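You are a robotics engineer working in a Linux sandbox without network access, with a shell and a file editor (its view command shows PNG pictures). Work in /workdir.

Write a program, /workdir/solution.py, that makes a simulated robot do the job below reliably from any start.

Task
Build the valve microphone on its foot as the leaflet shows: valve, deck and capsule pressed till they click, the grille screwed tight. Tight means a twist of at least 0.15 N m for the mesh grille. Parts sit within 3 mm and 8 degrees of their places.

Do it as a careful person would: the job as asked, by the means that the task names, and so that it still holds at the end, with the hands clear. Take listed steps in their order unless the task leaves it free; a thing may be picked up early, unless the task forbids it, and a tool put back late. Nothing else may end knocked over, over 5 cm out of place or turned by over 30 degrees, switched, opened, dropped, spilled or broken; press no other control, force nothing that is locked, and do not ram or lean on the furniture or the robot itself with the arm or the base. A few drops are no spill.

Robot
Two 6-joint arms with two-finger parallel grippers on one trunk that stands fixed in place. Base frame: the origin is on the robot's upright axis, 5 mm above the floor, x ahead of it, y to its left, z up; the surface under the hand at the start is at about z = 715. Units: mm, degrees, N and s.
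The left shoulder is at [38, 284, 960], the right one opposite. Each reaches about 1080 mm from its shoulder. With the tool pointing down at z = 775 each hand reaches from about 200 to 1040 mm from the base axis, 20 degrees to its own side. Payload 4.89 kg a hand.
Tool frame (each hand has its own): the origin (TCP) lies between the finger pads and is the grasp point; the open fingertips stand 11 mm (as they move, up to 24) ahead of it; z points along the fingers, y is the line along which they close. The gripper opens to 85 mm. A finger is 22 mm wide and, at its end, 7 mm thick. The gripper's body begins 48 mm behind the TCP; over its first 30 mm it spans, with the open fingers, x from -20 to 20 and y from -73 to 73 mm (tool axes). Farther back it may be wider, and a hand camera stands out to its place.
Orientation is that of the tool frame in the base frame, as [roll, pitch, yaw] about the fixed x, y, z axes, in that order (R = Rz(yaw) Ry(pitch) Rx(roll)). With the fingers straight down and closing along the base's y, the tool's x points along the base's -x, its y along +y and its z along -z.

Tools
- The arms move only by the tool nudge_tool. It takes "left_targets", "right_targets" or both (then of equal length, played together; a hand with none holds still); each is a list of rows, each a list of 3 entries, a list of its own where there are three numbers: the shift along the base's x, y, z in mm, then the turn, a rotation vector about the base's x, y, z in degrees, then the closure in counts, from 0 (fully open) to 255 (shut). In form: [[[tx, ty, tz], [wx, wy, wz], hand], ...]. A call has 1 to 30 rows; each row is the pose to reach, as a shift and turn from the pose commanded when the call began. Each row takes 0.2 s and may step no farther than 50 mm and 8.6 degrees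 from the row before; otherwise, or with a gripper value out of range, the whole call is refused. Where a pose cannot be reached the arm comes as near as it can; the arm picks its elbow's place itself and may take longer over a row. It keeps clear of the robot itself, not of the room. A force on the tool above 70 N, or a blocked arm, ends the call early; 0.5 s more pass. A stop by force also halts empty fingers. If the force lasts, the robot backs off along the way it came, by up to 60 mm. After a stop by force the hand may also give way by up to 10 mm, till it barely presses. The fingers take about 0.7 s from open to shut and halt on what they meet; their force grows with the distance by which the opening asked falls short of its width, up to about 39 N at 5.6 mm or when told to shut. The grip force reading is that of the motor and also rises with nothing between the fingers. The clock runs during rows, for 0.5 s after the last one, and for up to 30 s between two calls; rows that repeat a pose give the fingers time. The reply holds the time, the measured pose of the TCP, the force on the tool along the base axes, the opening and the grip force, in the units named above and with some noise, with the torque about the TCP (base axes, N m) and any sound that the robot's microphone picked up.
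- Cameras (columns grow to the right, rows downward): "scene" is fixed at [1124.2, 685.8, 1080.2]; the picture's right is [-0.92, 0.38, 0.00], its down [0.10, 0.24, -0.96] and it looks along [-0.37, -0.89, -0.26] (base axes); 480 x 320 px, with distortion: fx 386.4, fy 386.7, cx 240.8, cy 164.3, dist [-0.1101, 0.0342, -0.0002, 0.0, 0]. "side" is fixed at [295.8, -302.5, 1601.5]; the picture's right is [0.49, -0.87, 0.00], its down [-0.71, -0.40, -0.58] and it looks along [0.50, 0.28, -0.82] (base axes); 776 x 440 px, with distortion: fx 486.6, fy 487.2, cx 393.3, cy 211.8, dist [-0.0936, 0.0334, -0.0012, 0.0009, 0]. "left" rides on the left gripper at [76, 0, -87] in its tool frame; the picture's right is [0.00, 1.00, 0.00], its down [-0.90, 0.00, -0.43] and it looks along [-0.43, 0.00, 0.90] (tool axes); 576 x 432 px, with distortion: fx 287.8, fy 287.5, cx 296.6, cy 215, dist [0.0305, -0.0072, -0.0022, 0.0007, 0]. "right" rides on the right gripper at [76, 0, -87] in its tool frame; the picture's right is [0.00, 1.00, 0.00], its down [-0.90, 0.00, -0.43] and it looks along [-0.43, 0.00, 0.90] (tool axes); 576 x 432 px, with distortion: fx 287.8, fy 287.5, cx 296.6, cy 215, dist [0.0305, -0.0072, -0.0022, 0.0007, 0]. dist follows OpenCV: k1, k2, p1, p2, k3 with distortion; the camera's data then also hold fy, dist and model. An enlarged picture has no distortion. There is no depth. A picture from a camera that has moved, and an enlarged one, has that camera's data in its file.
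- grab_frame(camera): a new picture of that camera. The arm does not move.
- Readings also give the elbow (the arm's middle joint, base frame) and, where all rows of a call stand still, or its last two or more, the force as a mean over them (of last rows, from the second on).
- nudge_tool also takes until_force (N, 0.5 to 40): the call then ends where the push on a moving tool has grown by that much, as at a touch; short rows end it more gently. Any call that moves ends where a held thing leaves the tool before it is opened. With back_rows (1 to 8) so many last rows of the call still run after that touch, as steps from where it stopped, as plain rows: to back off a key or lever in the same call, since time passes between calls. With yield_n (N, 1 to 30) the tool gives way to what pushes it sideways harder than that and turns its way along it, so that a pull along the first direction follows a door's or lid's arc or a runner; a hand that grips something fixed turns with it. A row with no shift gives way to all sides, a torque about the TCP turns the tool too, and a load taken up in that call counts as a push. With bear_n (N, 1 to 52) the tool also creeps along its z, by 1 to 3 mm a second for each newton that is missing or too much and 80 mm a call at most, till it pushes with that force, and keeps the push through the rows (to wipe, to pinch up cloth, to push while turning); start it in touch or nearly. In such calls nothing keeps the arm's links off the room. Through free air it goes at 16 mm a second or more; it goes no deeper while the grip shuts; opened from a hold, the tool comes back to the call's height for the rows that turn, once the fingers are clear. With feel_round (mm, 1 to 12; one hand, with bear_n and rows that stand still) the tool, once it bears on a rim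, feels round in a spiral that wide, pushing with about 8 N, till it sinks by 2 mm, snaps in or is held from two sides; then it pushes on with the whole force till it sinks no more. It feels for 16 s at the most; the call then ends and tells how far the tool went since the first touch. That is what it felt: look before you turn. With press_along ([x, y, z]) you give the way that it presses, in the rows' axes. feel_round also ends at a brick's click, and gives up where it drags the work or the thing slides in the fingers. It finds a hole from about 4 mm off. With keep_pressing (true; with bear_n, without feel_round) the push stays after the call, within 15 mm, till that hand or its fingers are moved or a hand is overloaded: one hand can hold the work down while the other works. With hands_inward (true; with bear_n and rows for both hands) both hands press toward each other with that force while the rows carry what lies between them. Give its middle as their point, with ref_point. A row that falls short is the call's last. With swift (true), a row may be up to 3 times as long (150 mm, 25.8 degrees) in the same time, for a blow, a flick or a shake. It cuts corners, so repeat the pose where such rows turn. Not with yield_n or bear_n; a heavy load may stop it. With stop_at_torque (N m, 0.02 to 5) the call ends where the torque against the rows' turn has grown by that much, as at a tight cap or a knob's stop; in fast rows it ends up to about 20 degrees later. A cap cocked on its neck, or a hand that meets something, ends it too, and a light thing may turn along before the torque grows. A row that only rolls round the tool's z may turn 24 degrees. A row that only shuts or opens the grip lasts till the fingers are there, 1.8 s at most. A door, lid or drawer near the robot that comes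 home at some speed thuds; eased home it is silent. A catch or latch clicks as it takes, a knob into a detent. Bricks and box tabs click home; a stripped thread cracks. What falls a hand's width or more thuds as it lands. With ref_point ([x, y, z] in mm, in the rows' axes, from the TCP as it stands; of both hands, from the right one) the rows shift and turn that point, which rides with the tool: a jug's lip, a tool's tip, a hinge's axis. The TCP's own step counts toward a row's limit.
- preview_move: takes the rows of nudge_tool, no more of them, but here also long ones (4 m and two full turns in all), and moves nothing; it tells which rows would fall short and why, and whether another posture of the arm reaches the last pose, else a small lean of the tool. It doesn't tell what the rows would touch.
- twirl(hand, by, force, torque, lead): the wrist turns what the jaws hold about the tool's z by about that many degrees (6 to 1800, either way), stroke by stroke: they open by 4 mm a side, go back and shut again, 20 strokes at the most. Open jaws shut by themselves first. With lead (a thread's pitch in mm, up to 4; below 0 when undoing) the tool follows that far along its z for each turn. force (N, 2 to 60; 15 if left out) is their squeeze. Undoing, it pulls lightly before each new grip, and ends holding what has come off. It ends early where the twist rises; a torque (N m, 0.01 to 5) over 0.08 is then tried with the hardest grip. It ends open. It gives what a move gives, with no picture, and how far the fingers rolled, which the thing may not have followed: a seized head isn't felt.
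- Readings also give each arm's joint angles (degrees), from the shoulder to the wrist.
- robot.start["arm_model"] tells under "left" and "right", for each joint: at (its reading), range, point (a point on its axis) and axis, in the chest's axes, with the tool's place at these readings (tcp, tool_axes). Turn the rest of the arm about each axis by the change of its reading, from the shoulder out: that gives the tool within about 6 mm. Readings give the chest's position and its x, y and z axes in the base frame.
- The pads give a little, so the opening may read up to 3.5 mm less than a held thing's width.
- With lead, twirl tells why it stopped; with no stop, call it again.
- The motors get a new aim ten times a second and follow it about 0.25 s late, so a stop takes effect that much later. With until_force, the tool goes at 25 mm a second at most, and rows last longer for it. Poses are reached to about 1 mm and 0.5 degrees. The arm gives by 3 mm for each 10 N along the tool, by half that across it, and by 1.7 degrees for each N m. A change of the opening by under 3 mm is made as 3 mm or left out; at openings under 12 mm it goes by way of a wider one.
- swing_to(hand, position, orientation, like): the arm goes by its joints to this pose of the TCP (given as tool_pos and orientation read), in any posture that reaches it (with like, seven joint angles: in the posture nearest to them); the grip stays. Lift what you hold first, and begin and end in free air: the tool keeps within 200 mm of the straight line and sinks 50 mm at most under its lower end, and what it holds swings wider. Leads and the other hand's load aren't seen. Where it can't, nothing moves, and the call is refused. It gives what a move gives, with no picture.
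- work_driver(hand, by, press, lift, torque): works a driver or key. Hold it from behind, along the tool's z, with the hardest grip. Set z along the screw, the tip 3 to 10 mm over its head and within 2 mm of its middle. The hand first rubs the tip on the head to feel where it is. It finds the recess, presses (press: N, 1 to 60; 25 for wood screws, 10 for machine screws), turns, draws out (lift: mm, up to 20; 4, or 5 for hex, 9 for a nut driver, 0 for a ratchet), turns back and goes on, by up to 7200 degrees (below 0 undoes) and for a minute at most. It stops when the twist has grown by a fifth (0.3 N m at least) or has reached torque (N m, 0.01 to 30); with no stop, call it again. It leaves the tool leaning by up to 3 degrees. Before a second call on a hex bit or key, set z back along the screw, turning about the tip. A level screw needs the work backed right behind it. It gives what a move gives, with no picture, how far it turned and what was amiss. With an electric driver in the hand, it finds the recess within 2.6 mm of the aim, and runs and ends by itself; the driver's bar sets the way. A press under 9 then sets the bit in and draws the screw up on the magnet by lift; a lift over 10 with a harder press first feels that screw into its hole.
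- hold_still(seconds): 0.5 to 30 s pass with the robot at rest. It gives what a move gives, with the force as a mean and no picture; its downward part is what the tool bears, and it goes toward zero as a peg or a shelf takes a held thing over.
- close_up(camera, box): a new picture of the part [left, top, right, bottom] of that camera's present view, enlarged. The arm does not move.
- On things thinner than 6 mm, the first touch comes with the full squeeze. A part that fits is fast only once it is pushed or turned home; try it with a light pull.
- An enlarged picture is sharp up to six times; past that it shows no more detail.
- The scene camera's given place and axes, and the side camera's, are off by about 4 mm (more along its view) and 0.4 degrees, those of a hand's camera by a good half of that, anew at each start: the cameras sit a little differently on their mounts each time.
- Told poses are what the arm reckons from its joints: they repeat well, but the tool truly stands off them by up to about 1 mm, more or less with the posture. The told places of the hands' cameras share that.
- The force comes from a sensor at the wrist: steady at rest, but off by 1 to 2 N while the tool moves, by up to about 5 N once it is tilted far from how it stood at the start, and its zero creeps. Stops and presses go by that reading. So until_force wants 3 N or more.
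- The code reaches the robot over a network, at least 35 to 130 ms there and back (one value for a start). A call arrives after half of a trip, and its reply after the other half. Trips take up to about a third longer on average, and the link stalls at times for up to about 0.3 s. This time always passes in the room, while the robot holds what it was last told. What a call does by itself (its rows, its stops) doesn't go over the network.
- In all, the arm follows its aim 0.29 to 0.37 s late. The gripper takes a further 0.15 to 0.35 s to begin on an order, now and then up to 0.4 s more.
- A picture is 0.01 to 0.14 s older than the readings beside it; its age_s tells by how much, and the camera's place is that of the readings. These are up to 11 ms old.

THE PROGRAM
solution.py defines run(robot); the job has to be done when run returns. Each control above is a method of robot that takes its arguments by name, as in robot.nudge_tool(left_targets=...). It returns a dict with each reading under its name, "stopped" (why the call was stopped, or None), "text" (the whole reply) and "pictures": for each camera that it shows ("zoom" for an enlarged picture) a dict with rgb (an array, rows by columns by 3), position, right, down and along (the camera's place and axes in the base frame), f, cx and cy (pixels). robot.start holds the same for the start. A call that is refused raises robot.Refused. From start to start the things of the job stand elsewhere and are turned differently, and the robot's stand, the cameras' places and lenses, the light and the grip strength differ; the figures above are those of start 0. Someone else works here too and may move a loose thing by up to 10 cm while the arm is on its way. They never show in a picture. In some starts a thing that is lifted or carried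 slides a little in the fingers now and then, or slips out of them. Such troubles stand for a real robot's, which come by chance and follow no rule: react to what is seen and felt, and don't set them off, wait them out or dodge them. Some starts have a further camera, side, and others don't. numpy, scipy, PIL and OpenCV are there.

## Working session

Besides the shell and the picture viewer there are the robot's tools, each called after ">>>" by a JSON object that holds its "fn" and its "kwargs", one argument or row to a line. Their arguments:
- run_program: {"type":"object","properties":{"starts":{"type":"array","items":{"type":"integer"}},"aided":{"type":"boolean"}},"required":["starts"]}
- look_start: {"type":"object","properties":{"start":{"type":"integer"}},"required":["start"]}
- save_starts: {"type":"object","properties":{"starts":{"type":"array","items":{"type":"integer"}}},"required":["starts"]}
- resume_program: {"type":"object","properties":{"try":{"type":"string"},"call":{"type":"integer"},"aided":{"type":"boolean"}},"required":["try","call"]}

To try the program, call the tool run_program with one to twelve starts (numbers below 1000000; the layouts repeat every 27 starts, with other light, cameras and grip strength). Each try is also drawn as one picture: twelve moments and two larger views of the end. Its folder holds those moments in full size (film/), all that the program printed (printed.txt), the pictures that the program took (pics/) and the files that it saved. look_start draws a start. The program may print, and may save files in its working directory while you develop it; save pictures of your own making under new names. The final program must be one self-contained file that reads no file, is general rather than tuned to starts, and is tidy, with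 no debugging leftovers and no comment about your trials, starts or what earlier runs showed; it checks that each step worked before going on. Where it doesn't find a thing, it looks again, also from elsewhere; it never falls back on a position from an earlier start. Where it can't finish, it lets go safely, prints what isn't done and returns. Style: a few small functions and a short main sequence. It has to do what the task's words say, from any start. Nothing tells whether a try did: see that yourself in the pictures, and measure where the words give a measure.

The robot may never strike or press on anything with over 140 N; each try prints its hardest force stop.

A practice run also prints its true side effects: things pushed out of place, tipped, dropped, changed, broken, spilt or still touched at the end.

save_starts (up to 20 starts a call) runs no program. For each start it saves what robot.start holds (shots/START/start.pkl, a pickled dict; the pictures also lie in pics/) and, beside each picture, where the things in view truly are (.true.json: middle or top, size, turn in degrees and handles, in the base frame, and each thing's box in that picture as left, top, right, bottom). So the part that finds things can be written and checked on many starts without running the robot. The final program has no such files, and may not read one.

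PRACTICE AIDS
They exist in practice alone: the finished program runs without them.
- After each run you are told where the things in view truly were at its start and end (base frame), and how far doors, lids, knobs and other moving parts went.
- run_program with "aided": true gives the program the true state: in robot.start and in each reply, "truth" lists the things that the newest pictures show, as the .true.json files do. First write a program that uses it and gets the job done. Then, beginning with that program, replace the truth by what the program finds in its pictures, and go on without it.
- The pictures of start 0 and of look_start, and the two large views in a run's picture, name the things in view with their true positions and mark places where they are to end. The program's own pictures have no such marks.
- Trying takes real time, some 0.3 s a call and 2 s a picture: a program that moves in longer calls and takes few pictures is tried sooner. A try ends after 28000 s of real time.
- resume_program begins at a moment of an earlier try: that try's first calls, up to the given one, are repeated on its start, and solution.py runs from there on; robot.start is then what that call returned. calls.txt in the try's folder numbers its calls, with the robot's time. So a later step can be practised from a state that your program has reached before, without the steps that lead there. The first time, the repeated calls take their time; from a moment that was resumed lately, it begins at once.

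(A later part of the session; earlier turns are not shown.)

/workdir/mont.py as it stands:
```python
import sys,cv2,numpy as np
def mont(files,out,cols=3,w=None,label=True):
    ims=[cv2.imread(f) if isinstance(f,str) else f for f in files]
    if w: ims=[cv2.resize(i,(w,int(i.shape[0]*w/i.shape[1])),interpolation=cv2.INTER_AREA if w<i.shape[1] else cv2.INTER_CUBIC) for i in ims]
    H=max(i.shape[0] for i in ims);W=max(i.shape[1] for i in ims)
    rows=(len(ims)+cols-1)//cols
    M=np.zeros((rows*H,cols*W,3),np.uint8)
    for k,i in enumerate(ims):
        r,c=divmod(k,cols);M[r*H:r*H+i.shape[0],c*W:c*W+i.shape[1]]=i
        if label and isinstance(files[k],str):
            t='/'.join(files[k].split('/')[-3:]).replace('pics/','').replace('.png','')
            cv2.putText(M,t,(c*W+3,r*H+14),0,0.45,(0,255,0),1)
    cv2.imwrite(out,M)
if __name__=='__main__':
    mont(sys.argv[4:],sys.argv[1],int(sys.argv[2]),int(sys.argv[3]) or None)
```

View /workdir/v/a.png

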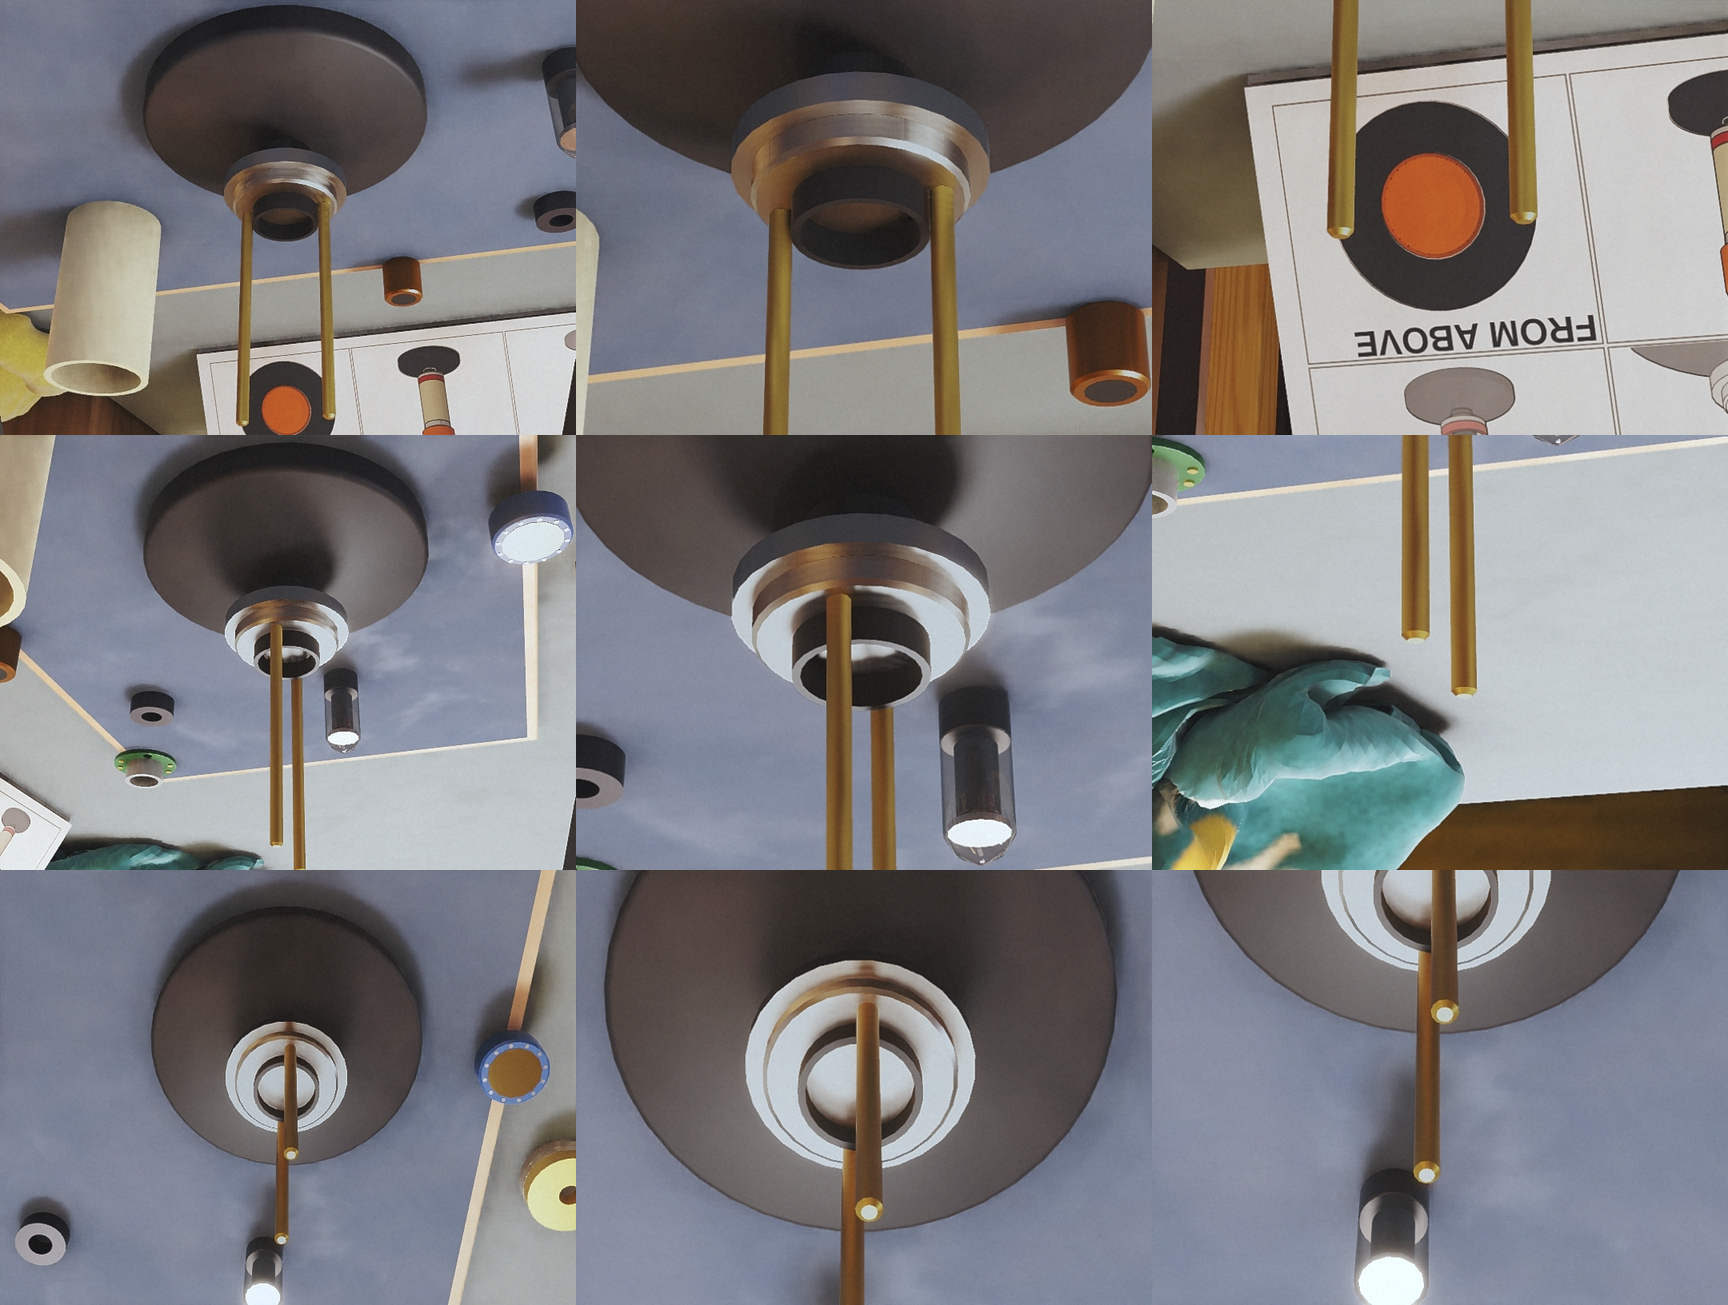

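View /workdir/v/b.png

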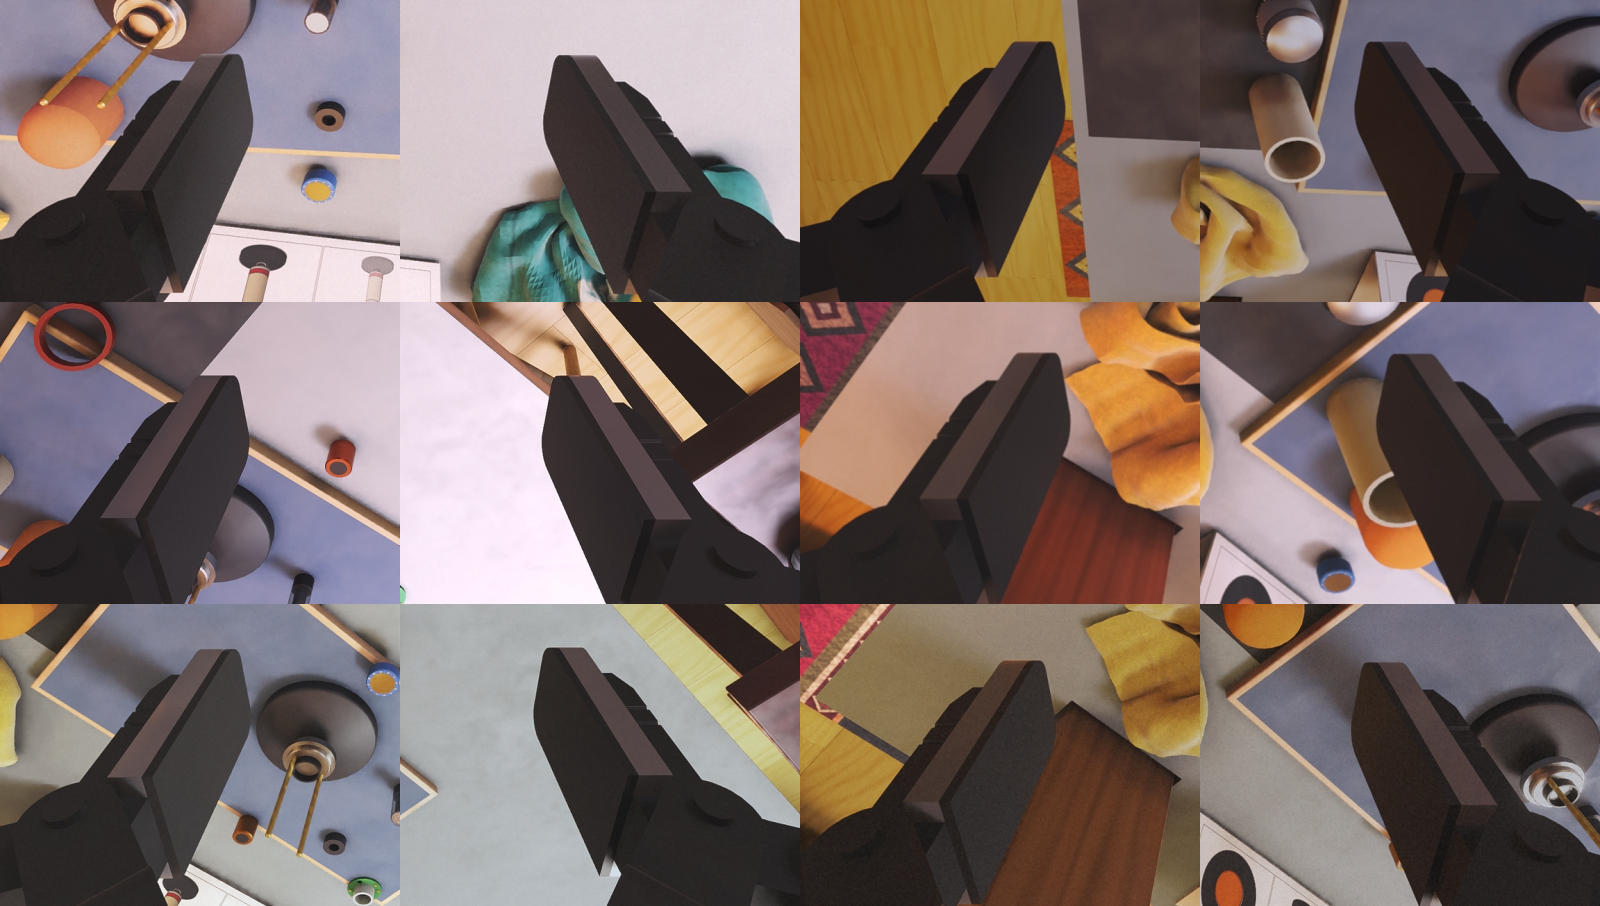

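```bash
cd /workdir && cat > fit0.py <<'EOF'
import numpy as np,cv2,pickle
from scipy.spatial.transform import Rotation as Rot
# piece: (x offset, profile [(r,z,edge?)...] going from the bottom axis outwards and up, solid?)
def P(*a): return np.array(a,float)
SH={
'foot':[(0,P((0,0,0),(58,0,1),(58,8,1),(56,10,0),(14,17,0),(12,17,0),(12,32,0),(24,32,1),(24,38,1),(20,38,1),(20,44,1),(13,44,1),(13,52,1),(11.3,52,1),(11.3,44,1),(0,44,0)),1)]+[(x,P((0,44,0),(2.15,44,0),(2.15,133,0),(1.2,134,1),(0,134,0)),1) for x in(15.5,-15.5)],
'can':[(0,P((0,0,0),(9.4,0,1),(10.6,1.2,1),(10.6,20.8,1),(9.4,22,1),(7,22,1),(0,22,0)),1)],
'card':[(0,P((0,0,0),(19.85,0,1),(19.85,3,1),(11.8,3,1),(11.8,14,1),(9.3,14,1),(9.3,3,1),(0,3,0)),1)]+[(x,P((2.8,3,1)),0) for x in(15.5,-15.5)],
'valve':[(0,P((0,0,0),(8,0,0),(8.95,1,1),(8.95,12,1),(8.95,37,0),(6,43,0),(0,44.8,0)),1),(0,P((7.5,37,1)),0)],
'deck':[(0,P((0,0,0),(19.85,0,1),(19.85,10.2,1),(19.2,10.2,0),(19.2,17.9,1),(5.2,17.9,1),(5.2,10.2,1),(0,10.2,0)),1)]+[(x,P((2.5,0,1)),0) for x in(15.5,-15.5)],
'capsule':[(0,P((0,0,0),(3.8,0,1),(5,1.2,1),(5,7,1),(14.95,7,1),(14.95,18.4,1),(14,19.4,1),(11.5,19.4,1),(0,19.4,0)),1)],
'ring':[(0,P((20.7,0,1),(24.1,0,1),(24.1,10,1),(20.7,10,1),(20.7,0,0)),1)],
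'tube':[(0,P((20.7,0,1),(24.05,0,1),(24.05,83.7,1),(20.7,83.7,1),(20.7,0,0)),1)],
'grille':[(0,P((20,0,1),(24.05,0,1),(24.05,10.5,1),(24.05,39,1),(22.5,46,1),(12,49.3,0),(0,50,0),(0,42,0),(20,42,0),(20,0,0)),1)],
'windscreen':[(0,P((24.8,0,1),(29.4,0,1),(29.4,36,1),(27.5,44,0),(19,50,0),(0,52,0),(0,44,0),(24.8,42,0),(24.8,0,0)),1)],
}
def raster(prof):
    m=np.zeros((1500,700),np.uint8)
    cv2.fillPoly(m,[np.round((prof[:,:2]+[1,1])*10).astype(np.int32)-np.where(prof[:,:1]==0,[10,0],0).astype(np.int32)],1)
    return cv2.erode(m,np.ones((5,5)))
def hidden(shape,X,eye,ras):
    d=eye-X;d/=np.linalg.norm(d,axis=1)[:,None]
    L=max(2*shape[0][1][:,0].max(),shape[0][1][:,1].max())*1.3
    Q=X[:,None]+d[:,None]*np.linspace(.7,L,90)[:,None]
    h=np.zeros(len(X),bool)
    for (x,prof,solid),m in zip(shape,ras):
        if solid:
            r=np.hypot(Q[...,0]-x,Q[...,1])
            h|=m[np.clip((Q[...,2]+1)*10+.5,0,1499).astype(int),np.clip((r+1)*10+.5,0,699).astype(int)].any(1)
    return h
def samples(shape,eye,step=1.5):
    "rows: piece,i,j,frac,phi"
    S=[]
    for k,(x,prof,solid) in enumerate(shape):
        e=eye-[x,0,0];rho=np.hypot(e[0],e[1]);az=np.arctan2(e[1],e[0])
        for i,(r,z,ed) in enumerate(prof):
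            if ed:
                n=int(np.clip(2*np.pi*r/step,20,80));S+=[(k,i,i,0,a) for a in np.arange(n)*2*np.pi/n]
            if i+1<len(prof):
                dr,dz=prof[i+1,:2]-(r,z)
                if dz>1.5:
                    c=(r+dr/dz*(e[2]-z))/rho
                    if abs(c)<1:
                        n=int(np.clip(dz/step,2,30))
                        S+=[(k,i,i+1,f,az+s*np.arccos(c)) for s in(1,-1) for f in (np.arange(n)+.5)/n]
    return np.array(S)
def points(shape,S):
    X=np.zeros((len(S),3));T=X.copy()
    for k,(x,prof,_) in enumerate(shape):
        m=S[:,0]==k;i,j,f,a=S[m,1].astype(int),S[m,2].astype(int),S[m,3],S[m,4]
        rz=prof[i,:2]*(1-f[:,None])+prof[j,:2]*f[:,None];d=prof[j,:2]-prof[i,:2]
        X[m]=np.c_[x+rz[:,0]*np.cos(a),rz[:,0]*np.sin(a),rz[:,1]]
        T[m]=np.where((i==j)[:,None],np.c_[-np.sin(a),np.cos(a),0*a],np.c_[d[:,0]*np.cos(a),d[:,0]*np.sin(a),d[:,1]])
    return X,T/np.linalg.norm(T,axis=1)[:,None]
class View:
    def __init__(s,pic):
        s.p=np.array(pic['position'],float);U,_,V=np.linalg.svd(np.array([pic['right'],pic['down'],pic['along']],float).T);s.R=U@V
        s.f=pic['f'];s.c=np.array([pic['cx'],pic['cy']]);s.rgb=pic['rgb']
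        s.im=cv2.GaussianBlur(np.sqrt(pic['rgb'].astype('f4')+8),(0,0),1.0)
    def pose(s,d): return s.p+s.R@d[:3],s.R@Rot.from_rotvec(d[3:],degrees=True).as_matrix()
    def proj(s,X,d):
        p,R=s.pose(d);Y=(X-p)@R;return s.c+s.f*Y[:,:2]/Y[:,2:]
    def search(s,uv,n,sig):
        L=int(2.5*sig)+3;t=np.arange(-L,L+1.);g=0
        for o in(-1.5,0,1.5):
            Q=(uv[:,None]+n[:,None]*t[:,None]+o*n[:,None,::-1]*[1,-1]).astype('f4')
            g=g+cv2.remap(s.im,Q[...,0],Q[...,1],cv2.INTER_LINEAR,borderMode=cv2.BORDER_REPLICATE)/3
        e=np.linalg.norm(g[:,2:]-g[:,:-2],axis=2)/2
        a,b,c=e[:,:-2],e[:,1:-1],e[:,2:];t=t[2:-2]
        q=np.where((b>=a)&(b>c),b*b/(b*b+.25**2)*np.exp(-t*t/2/sig**2),0)
        k=q.argmax(1);i=np.arange(len(k));a,b,c=a[i,k],b[i,k],c[i,k]
        return t[k]+.5*(a-c)/np.minimum(a-2*b+c,-1e-6).clip(None,-1e-6)*(q[i,k]>0),b*b/(b*b+.25**2)*(q[i,k]>0)
def normal(v,X,T,d):
    uv=v.proj(X,d);t=v.proj(X+.1*T,d)-uv;t/=np.linalg.norm(t,axis=1)[:,None]+1e-9
    return uv,t[:,::-1]*[1,-1]
def draw(v,uv,w=None,z=1):
    im=cv2.resize(v.rgb[...,::-1].copy(),None,fx=z,fy=z)
    for k,p in enumerate(uv): cv2.circle(im,tuple(np.round(((p+.5)*z-.5)*16).astype(int).clip(-9999,99999).tolist()),10,(0,255,0) if w is None or w[k]>.3 else (0,0,255),-1,cv2.LINE_AA,4)
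    return im
EOF
cat > cal0.py <<'EOF'
# joint fit of poses, scale, hand-eye and shapes on the multi-view captures
from fit0 import *
from mont import mont
import copy,sys,scipy.sparse as sp
from scipy.optimize import least_squares
runs=[2,7,15];D={}
for s in runs:
    T,o=pickle.load(open(f'runs/008_start{s}/out.pkl','rb'))
    D[s]=dict(T=T,views=[(x['what'],View(x['pic'])) for x in o if x['what']!='pad'],d=np.zeros(6),sc={2:110,7:118,15:112}[s]/116,pose={})
    for n in SH:
        t=T[n];R=Rot.from_euler('z',t['yaw'],degrees=True).as_matrix()
        if t.get('tilt',0)==0: D[s]['pose'][n]=[np.array([*t['centre'][:2],t['foot_top_z'][0]],float),R]
def W(pose,sc,X): return pose[0]+sc*X@pose[1].T
def corr(E,n,v,sig):
    sh=SH[n];pose=E['pose'][n];eye=pose[1].T@(v.pose(E['d'])[0]-pose[0])/E['sc']
    S=samples(sh,eye);X,T=points(sh,S);ok=~hidden(sh,X,eye,RAS[n])
    uv,nn=normal(v,W(pose,E['sc'],X),T@pose[1].T,E['d']);ok&=(uv>4).all(1)&(uv<np.array(v.im.shape[1::-1])-5).all(1)
    if ok.sum()<5: return None
    S,uv,nn=S[ok],uv[ok],nn[ok];k=v.f/np.linalg.norm(v.p-pose[0])
    t,w=v.search(uv,nn,max(1.2,sig*k));return S,uv,nn,t,w/(1+(t/max(.7,sig*k*.6))**2),k
def step(sig,shape,names,fixcam=False):
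    idx={};N=0
    def new(key,k):
        nonlocal N
        if key not in idx: idx[key]=N;N+=k
        return idx[key]
    rows=[]
    for s,E in D.items():
        for vi,(n,v) in enumerate(E['views']):
            if n not in E['pose'] or n not in names: continue
            c=corr(E,n,v,sig)
            if c is None: continue
            S,uv,nn,t,w,k=c;sh=SH[n];X,_=points(sh,S);pose=E['pose'][n];Xw=W(pose,E['sc'],X);cols={}
            f=lambda Y,d=E['d']:((v.proj(Y,d)-uv)*nn).sum(1)/.01
            for a in range(6): cols[new(('d',s),6)+a]=f(Xw,E['d']+.01*np.eye(6)[a])
            cols[new(('sc',s),1)]=f(W(pose,E['sc']+1e-4,X))
            for a in range(3):
                cols[new(('p',s,n),4)+a]=f(Xw+.01*np.eye(3)[a])
                cols[new(('k',s,tuple(v.p.round())),3)+a]=f(Xw-.01*np.eye(3)[a])
            cols[idx['p',s,n]+3]=f(Xw+np.radians(.01)*np.cross([0,0,1],Xw-pose[0]))
            if shape:
                for kk,(x,prof,_) in enumerate(sh):
                    for i in range(len(prof)):
                        for a in(0,1):
                            if prof[i,a]==0: continue
                            s2=copy.deepcopy(sh);s2[kk][1][i,a]+=.01
                            j=new(('s',n,min(kk,1),a,prof[i,a]),1);cols[j]=cols.get(j,0)+f(W(pose,E['sc'],points(s2,S)[0]))
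                if len(sh)==3:
                    s2=[(x+.01*np.sign(x),p_,q) for x,p_,q in sh];cols[new(('x',n),1)]=f(W(pose,E['sc'],points(s2,S)[0]))
            rows.append((cols,t,w/k/k/.15**2))
    H=np.zeros((N,N));g=np.zeros(N)
    for cols,t,w in rows:
        j=list(cols);J=np.array([cols[a] for a in j]).T;H[np.ix_(j,j)]+=J.T@(J*w[:,None]);g[j]+=J.T@(w*t)
    for key,j in idx.items():
        if key[0]=='d': H[j:j+6,j:j+6]+=np.diag([1,1,1,100,100,100])*(1e9 if fixcam else 5);g[j:j+6]-=D[key[1]]['d']*[1,1,1,100,100,100]*5
        elif key[0]=='k': H[j:j+3,j:j+3]+=np.eye(3)*(1e9 if sig>.6 else 300);g[j:j+3]-=KIN.get(key,np.zeros(3))*300
        elif key[0]=='p': H[j:j+4,j:j+4]+=np.eye(4)
        elif key[0]=='sc': H[j,j]+=1
        else: H[j,j]+=30
    x=np.linalg.solve(H,g);old=copy.deepcopy(SH)
    for key,j in idx.items():
        if key[0]=='d': D[key[1]]['d']+=x[j:j+6]
        elif key[0]=='sc': D[key[1]]['sc']+=x[j]/100
        elif key[0]=='k':
            KIN[key]=KIN.get(key,0)+x[j:j+3]
            for n,v in D[key[1]]['views']:
                if v.key==key[2]: v.p=v.p0+KIN[key]
        elif key[0]=='p': q=D[key[1]]['pose'][key[2]];q[0]+=x[j:j+3];q[1]=Rot.from_euler('z',x[j+3],degrees=True).as_matrix()@q[1]
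        elif key[0]=='x': SH[key[1]]=[(a+x[j]*np.sign(a),b,c) for a,b,c in SH[key[1]]]
        else:
            for kk,pc in enumerate(SH[key[1]]):
                if min(kk,1)==key[2]: pc[1][old[key[1]][kk][1][:,key[3]]==key[4],key[3]]+=x[j]
KIN={}
for E in D.values():
    for n,v in E['views']: v.p0=v.p.copy();v.key=tuple(v.p.round())
src=open(__file__).read()
def ras(): return {n:[raster(p) for _,p,_ in sh] for n,sh in SH.items()}
RAS=ras()
def show(s,names,out,z=1,pick=None):
    E=D[s];ims=[]
    for n,v in E['views']:
        if n in names and n in E['pose']:
            c=corr(E,n,v,.3)
            if c: ims.append(draw(v,c[1],c[4],z))
    mont([ims[i] for i in pick] if pick else ims,out,3)
if __name__=='__main__':
    for sig in(3,3,2,2,1.5,1.5,1,1,1): step(sig,False,SH)
    for s,E in D.items(): print(s,E['d'].round(2),E['sc'])
    show(15,['foot'],'v/a.png',pick=[15,16,17,18,19,20])
EOF
sed -i "s/cols\[new(('k',s,tuple(v.p.round())),3)+a\]/cols[new(('k',s,v.key),3)+a]/" cal0.py; time python3 cal0.py
```

```text
2 [-0.08 -1.08 -0.69 -0.14  0.15 -0.  ] 0.942813353322971
7 [ 1.13 -1.66  2.85  0.25 -0.17  0.08] 1.001590700594622
15 [ 2.86  0.5  -3.03 -0.13 -0.17  0.37] 0.9604757795324479
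real	0m15.784s
user	0m13.874s
sys	0m1.473s
```

View /workdir/v/a.png

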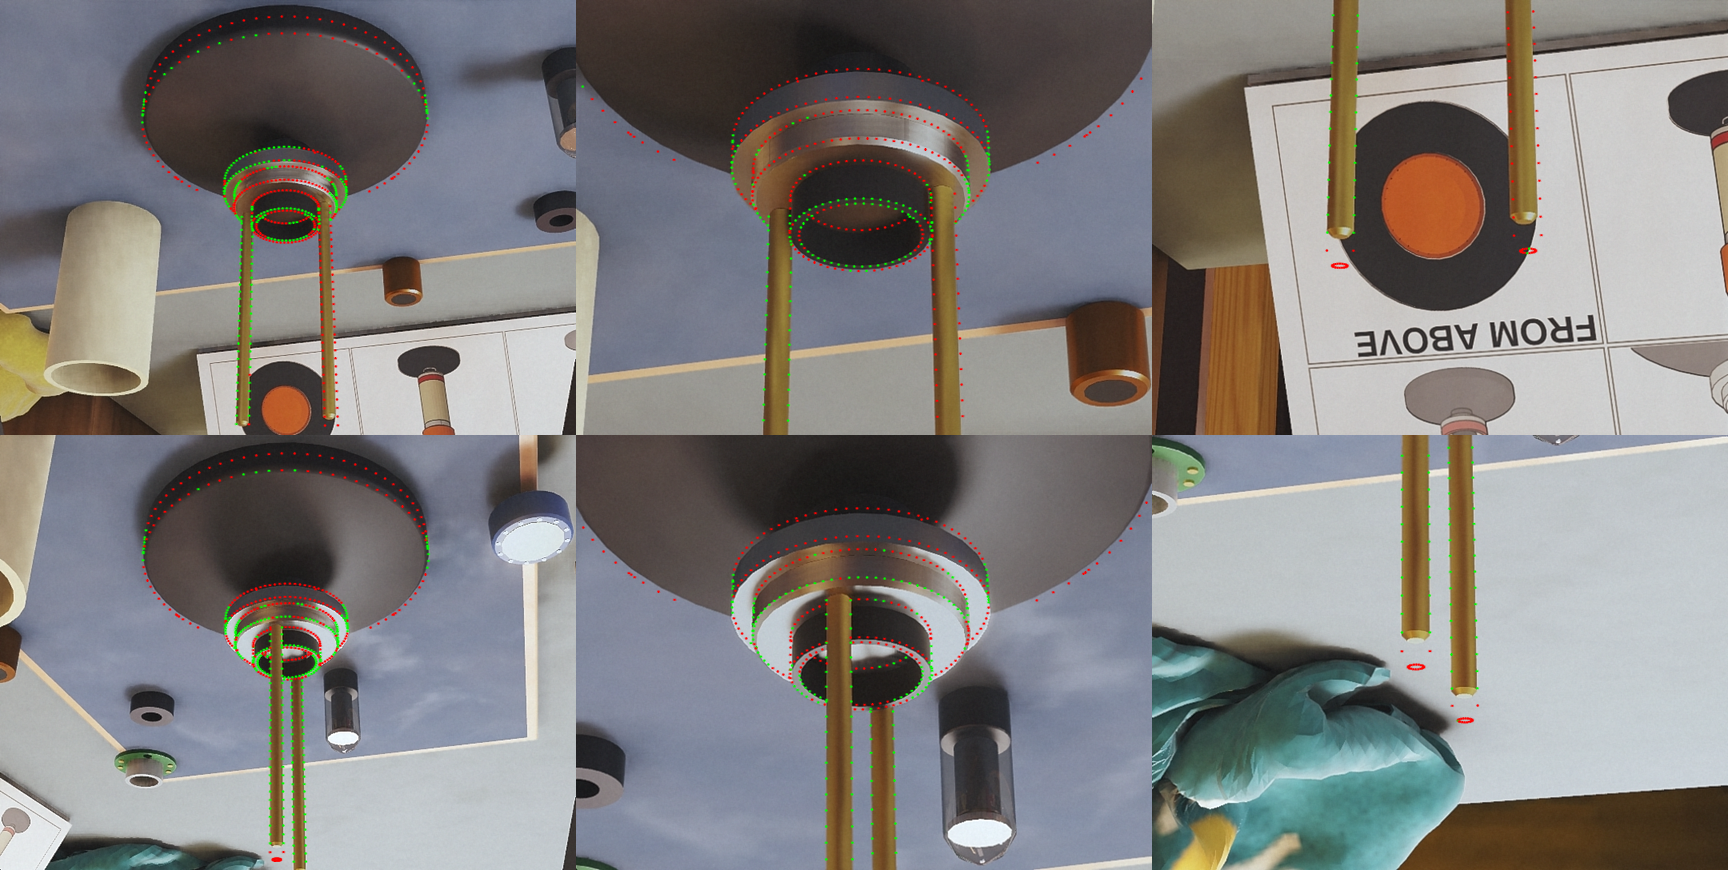

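```bash
cd /workdir && python3 - <<'EOF'
s=open('fit0.py').read()
a=s.index("'foot':[");b=s.index("'can':[")
s=s[:a]+"""'foot':[(0,P((0,0,0),(58,0,1),(58,8,1),(56,10,0),(14,17,0),(12,17,0),(12,38,0),(24,38,1),(24,44,1),(20.2,44,1),(20.2,50.8,1),(12.8,50.8,1),(12.8,57.3,1),(11.3,57.3,1),(11.3,50.8,1),(0,50.8,0)),1)]+[(x,P((0,50,0),(2.15,50,0),(2.15,133,1),(1.2,134,1),(0,134,0)),1) for x in(15.2,-15.2)],
"""+s[b:]
s=s.replace("(15.5,-15.5)","(15.2,-15.2)")
open('fit0.py','w').write(s)
EOF
cat > cal1.py <<'EOF'
from cal0 import *
import cal0
for sig in(3,2,1.5,1,1): step(sig,False,SH)
for sig in(1,1,.8,.7,.6,.5,.5,.4,.4,.3,.3,.3):
    step(sig,True,SH);cal0.RAS.update(ras())
for s,E in D.items():
    print(s,E['d'].round(2),E['sc'])
    for n,q in E['pose'].items(): print('    ',n,(q[0]-[*E['T'][n]['centre'][:2],E['T'][n]['foot_top_z'][0]]).round(1),end='')
    print()
print(np.round([v for v in KIN.values()],1).tolist())
for n,sh in SH.items(): print(n,[(round(x,2),p.round(2)[:,:2].tolist()) for x,p,_ in sh[:2]])
show(15,['foot'],'v/a.png',pick=[15,16,17,18,19,20])
E=D[7];ims=[]
for n in SH:
    if n=='foot':continue
    E=D[7] if n!='ring' else D[15]
    vs=[v for m,v in E['views'] if m==n]
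    for v in (vs[0],vs[-2]):
        c=corr(E,n,v,.3);ims.append(draw(v,c[1],c[4])[16:416,88:488])
mont(ims,'v/b.png',5)
pickle.dump((SH,{s:(E['d'],E['sc'],E['pose']) for s,E in D.items()}),open('cal.pkl','wb'))
EOF
time python3 cal1.py
```

```text
2 [ 0.76 -0.6  -0.67 -0.12  0.1  -0.19] 0.9446714201124994
     foot [1.5 4.  0.4]     valve [0.7 1.2 0.4]     deck [0.7 0.6 0.7]     capsule [0.6 0.8 0.8]     tube [0.4 0.5 0.6]     grille [ 0.  -0.   0.9]     windscreen [0.8 0.6 0.8]
7 [ 0.49 -0.05  1.64  0.29 -0.12 -0.02] 1.0042936151978645
     foot [ 0.5  0.3 -0.9]     can [ 0.5 -2.   3.4]     card [ 2.4 -0.7 -2.9]     valve [-1.3 -1.2  2.7]     deck [-3.   0.2 -0.7]     capsule [-1.6  2.1  3.8]     tube [-0.2  2.4  2.2]     grille [ 0.2 -1.4 -3.7]     windscreen [-1.2  1.5  4.7]
15 [ 2.1   1.06 -2.33 -0.03 -0.05  0.21] 0.963619582332879
     foot [-0.2  1.  -0.1]     can [ 0.   0.9 -0.5]     card [0.8 0.9 0.4]     valve [ 0.6  0.7 -0. ]     deck [0.8 0.1 1. ]     capsule [0.4 0.3 0.1]     ring [ 0.5 -0.2  0.5]     tube [ 0.6  1.  -0.1]     grille [1.1 0.7 0.7]     windscreen [1.2 0.2 0.3]
[[-0.0, 0.2, -0.2], [-0.0, -0.1, 0.0], [-0.0, -0.0, 0.1], [0.0, 0.1, -0.0], [0.1, -0.1, 0.0], [-0.2, -0.1, -0.0], [0.1, 0.1, 0.2], [0.0, 0.1, -0.1], [-0.0, -0.1, 0.0], [0.2, -0.0, -0.0], [-0.5, -0.0, -0.0], [0.0, 0.3, 0.3], [-0.1, 0.1, -0.3], [0.2, 0.0, 0.0], [-0.2, 0.1, -0.1], [-0.4, -0.1, 0.3], [0.6, -0.2, -0.2], [-0.2, 0.1, -0.1], [0.2, -0.1, 0.2], [-0.2, -0.1, -0.0], [-0.2, -0.2, -0.0], [0.2, 0.1, 0.1], [-0.1, 0.2, -0.1], [-0.1, -0.0, 0.0], [0.1, -0.0, -0.0], [0.0, 0.3, 0.4], [0.0, 0.1, -0.4], [0.2, -0.4, -0.0]]
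foot [(np.float64(0.0), [[0.0, 0.0], [57.89, 0.0], [57.89, 10.84], [57.55, 11.29], [14.0, 17.0], [11.81, 17.0], [11.81, 38.03], [24.02, 38.03], [24.02, 44.07], [20.16, 44.07], [20.16, 49.46], [12.6, 49.46], [12.6, 56.95], [11.17, 56.95], [11.17, 49.46], [0.0, 49.46]]), (np.float64(15.19), [[0.0, 50.0], [2.11, 50.0], [2.11, 133.02], [1.3, 134.1], [0.0, 134.1]])]
can [(0, [[0.0, 0.0], [9.62, 0.0], [10.53, 1.35], [10.53, 21.4], [9.62, 22.52], [6.92, 22.52], [0.0, 22.52]])]
card [(np.float64(0.0), [[0.0, 0.0], [19.63, 0.0], [19.63, 2.75], [11.8, 2.75], [11.8, 13.86], [9.13, 13.86], [9.13, 2.75], [0.0, 2.75]]), (np.float64(15.16), [[2.7, 2.87]])]
valve [(0, [[0.0, 0.0], [8.0, 0.0], [8.94, 1.01], [8.94, 11.9], [8.94, 37.35], [5.61, 42.78], [0.0, 44.8]]), (0, [[7.5, 37.0]])]
deck [(np.float64(0.0), [[0.0, 0.0], [19.75, 0.0], [19.75, 9.71], [19.79, 9.71], [19.79, 17.59], [5.18, 17.59], [5.18, 9.71], [0.0, 9.71]]), (np.float64(15.2), [[2.5, 0.0]])]
capsule [(0, [[0.0, 0.0], [4.39, 0.0], [5.16, 0.57], [5.16, 7.46], [14.95, 7.46], [14.95, 18.17], [13.97, 19.34], [11.34, 19.34], [0.0, 19.34]])]
ring [(0, [[20.62, 0.0], [24.2, 0.0], [24.2, 9.81], [20.62, 9.81], [20.62, 0.0]])]
tube [(0, [[20.6, 0.0], [24.01, 0.0], [24.01, 83.47], [20.6, 83.47], [20.6, 0.0]])]
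grille [(0, [[20.0, 0.0], [24.29, 0.0], [24.29, 10.29], [24.29, 39.65], [21.96, 45.47], [12.09, 49.54], [0.0, 50.0], [0.0, 42.0], [20.0, 42.0], [20.0, 0.0]])]
windscreen [(0, [[24.8, 0.0], [29.47, 0.0], [29.47, 35.78], [26.97, 43.72], [18.88, 49.83], [0.0, 52.0], [0.0, 43.72], [24.8, 42.0], [24.8, 0.0]])]
real	0m45.626s
user	0m43.794s
sys	0m1.141s
```

View /workdir/v/b.png

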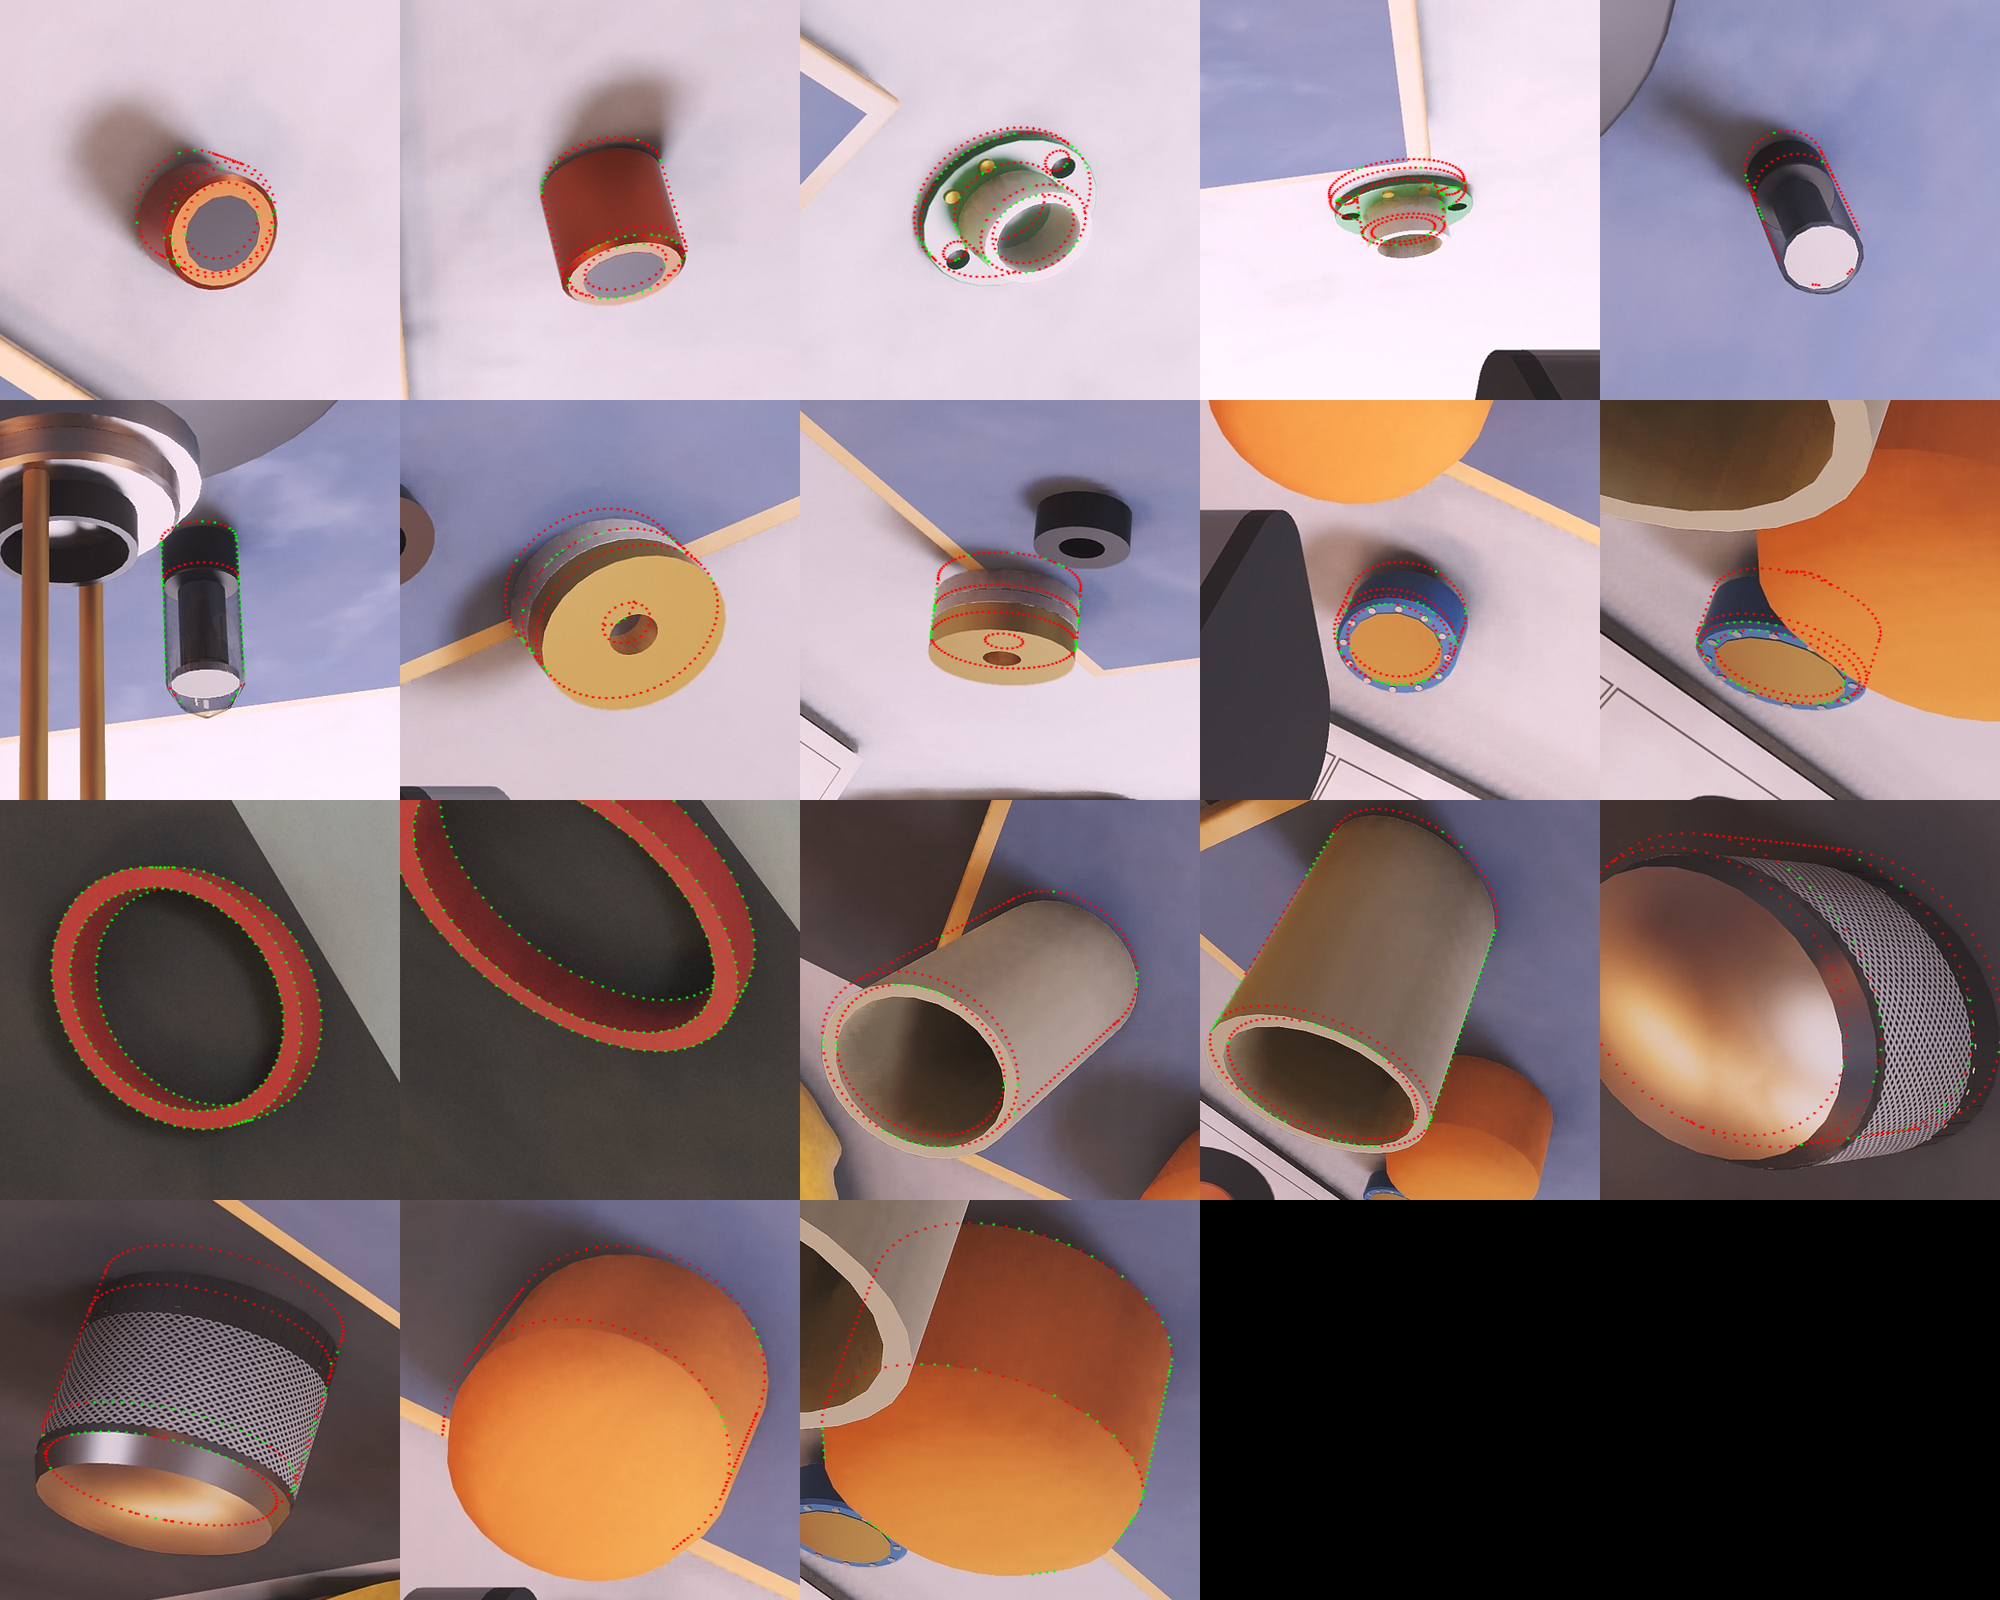

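```bash
cd /workdir && cat > pad0.py <<'EOF'
from fit0 import *
from mont import mont
SHc,C=pickle.load(open('cal.pkl','rb'))
# lines on the +y pad: start, end, free direction
L=[[(-11,42.5,6),(-11,42.5,-22),(1,0,0)],[(-6,42.5,11),(6,42.5,11),(0,0,1)],[(9.7,44,9.9),(9.7,49,9.9),(0,0,1)],
   [(11,49.5,6),(11,49.5,-24),(0,1,0)],[(11,43.8,6),(11,43.8,-24),(0,1,0)],[(11,44.5,-26.5),(11,49,-26.5),(0,0,1)]]
L=np.array(L,float)
def pts(L,side):
    f=np.linspace(0,1,14)[:,None,None];X=(L[:,0]*(1-f)+L[:,1]*f).reshape(-1,3)*[1,side,1]
    T=np.tile(L[:,1]-L[:,0],(14,1))*[1,side,1];return X,T/np.linalg.norm(T,axis=1)[:,None],np.tile(np.arange(len(L)),14)
def toolview(x):
    v=View(x['pic']);p,R=x['pose'];v.p=R.T@(v.p-p);v.R=R.T@v.R;return v
if __name__=='__main__':
  ims=[]
  for s in(2,15):
    T,o=pickle.load(open(f'runs/008_start{s}/out.pkl','rb'))
    for x in [x for x in o if x['what']=='pad' and x['hand']=='left']:
        v=toolview(x);print(v.p.round(2),v.R[:,2].round(4),x['w'],v.f)
        X,T,k=pts(L,x['side']);uv,n=normal(v,X,T,C[s][0]);t,w=v.search(uv,n,6)
        du=((v.proj(X+L[k,2]*[1,x['side'],1],C[s][0])-uv)*n).sum(1)
        print(s,[round(float(np.median((t/du)[k==i])),2) for i in range(len(L))])
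        v.rgb=(np.sqrt(v.rgb/255.)*255).astype('u1');ims.append(draw(v,uv)[30:,100:480])
  mont(ims,'v/a.png',4)
EOF
python3 pad0.py
```

```text
[ 74.2   -0.63 -86.6 ] [-4.313e-01 -3.000e-04  9.022e-01] 85.1 833.9
2 [-0.66, 0.55, -0.48, -0.74, -0.07, -0.23]
[ 74.2   -0.63 -86.5 ] [-4.313e-01 -3.000e-04  9.022e-01] 85.1 834.4
2 [1.78, -2.13, -0.55, 0.51, 1.14, -0.02]
[ 74.01  -0.81 -86.2 ] [-0.4318 -0.0016  0.902 ] 85.1 828.6
2 [-0.25, 0.12, -0.48, -0.6, 0.07, -0.12]
[ 74.01  -0.81 -86.2 ] [-0.4318 -0.0016  0.902 ] 85.1 828.6
2 [0.89, -0.9, -0.7, -0.03, 0.63, 0.06]
[ 74.   -1.2 -86.2] [-0.4319  0.0016  0.9019] 85.2 828.6
15 [0.05, 0.29, -0.23, -0.44, 0.26, 0.42]
[ 74.   -1.2 -86.2] [-0.4319  0.0016  0.9019] 85.2 828.6
15 [0.26, 0.09, -0.2, -0.39, 0.29, 0.44]
[ 74.69  -1.06 -86.59] [-0.4316  0.0016  0.9021] 85.2 833.9
15 [0.53, 0.21, 0.47, -0.02, 0.61, 0.76]
[ 74.69  -1.06 -86.59] [-0.4316  0.0016  0.9021] 85.2 839.8
15 [1.27, -0.6, 0.56, 0.3, 0.93, 0.82]
```

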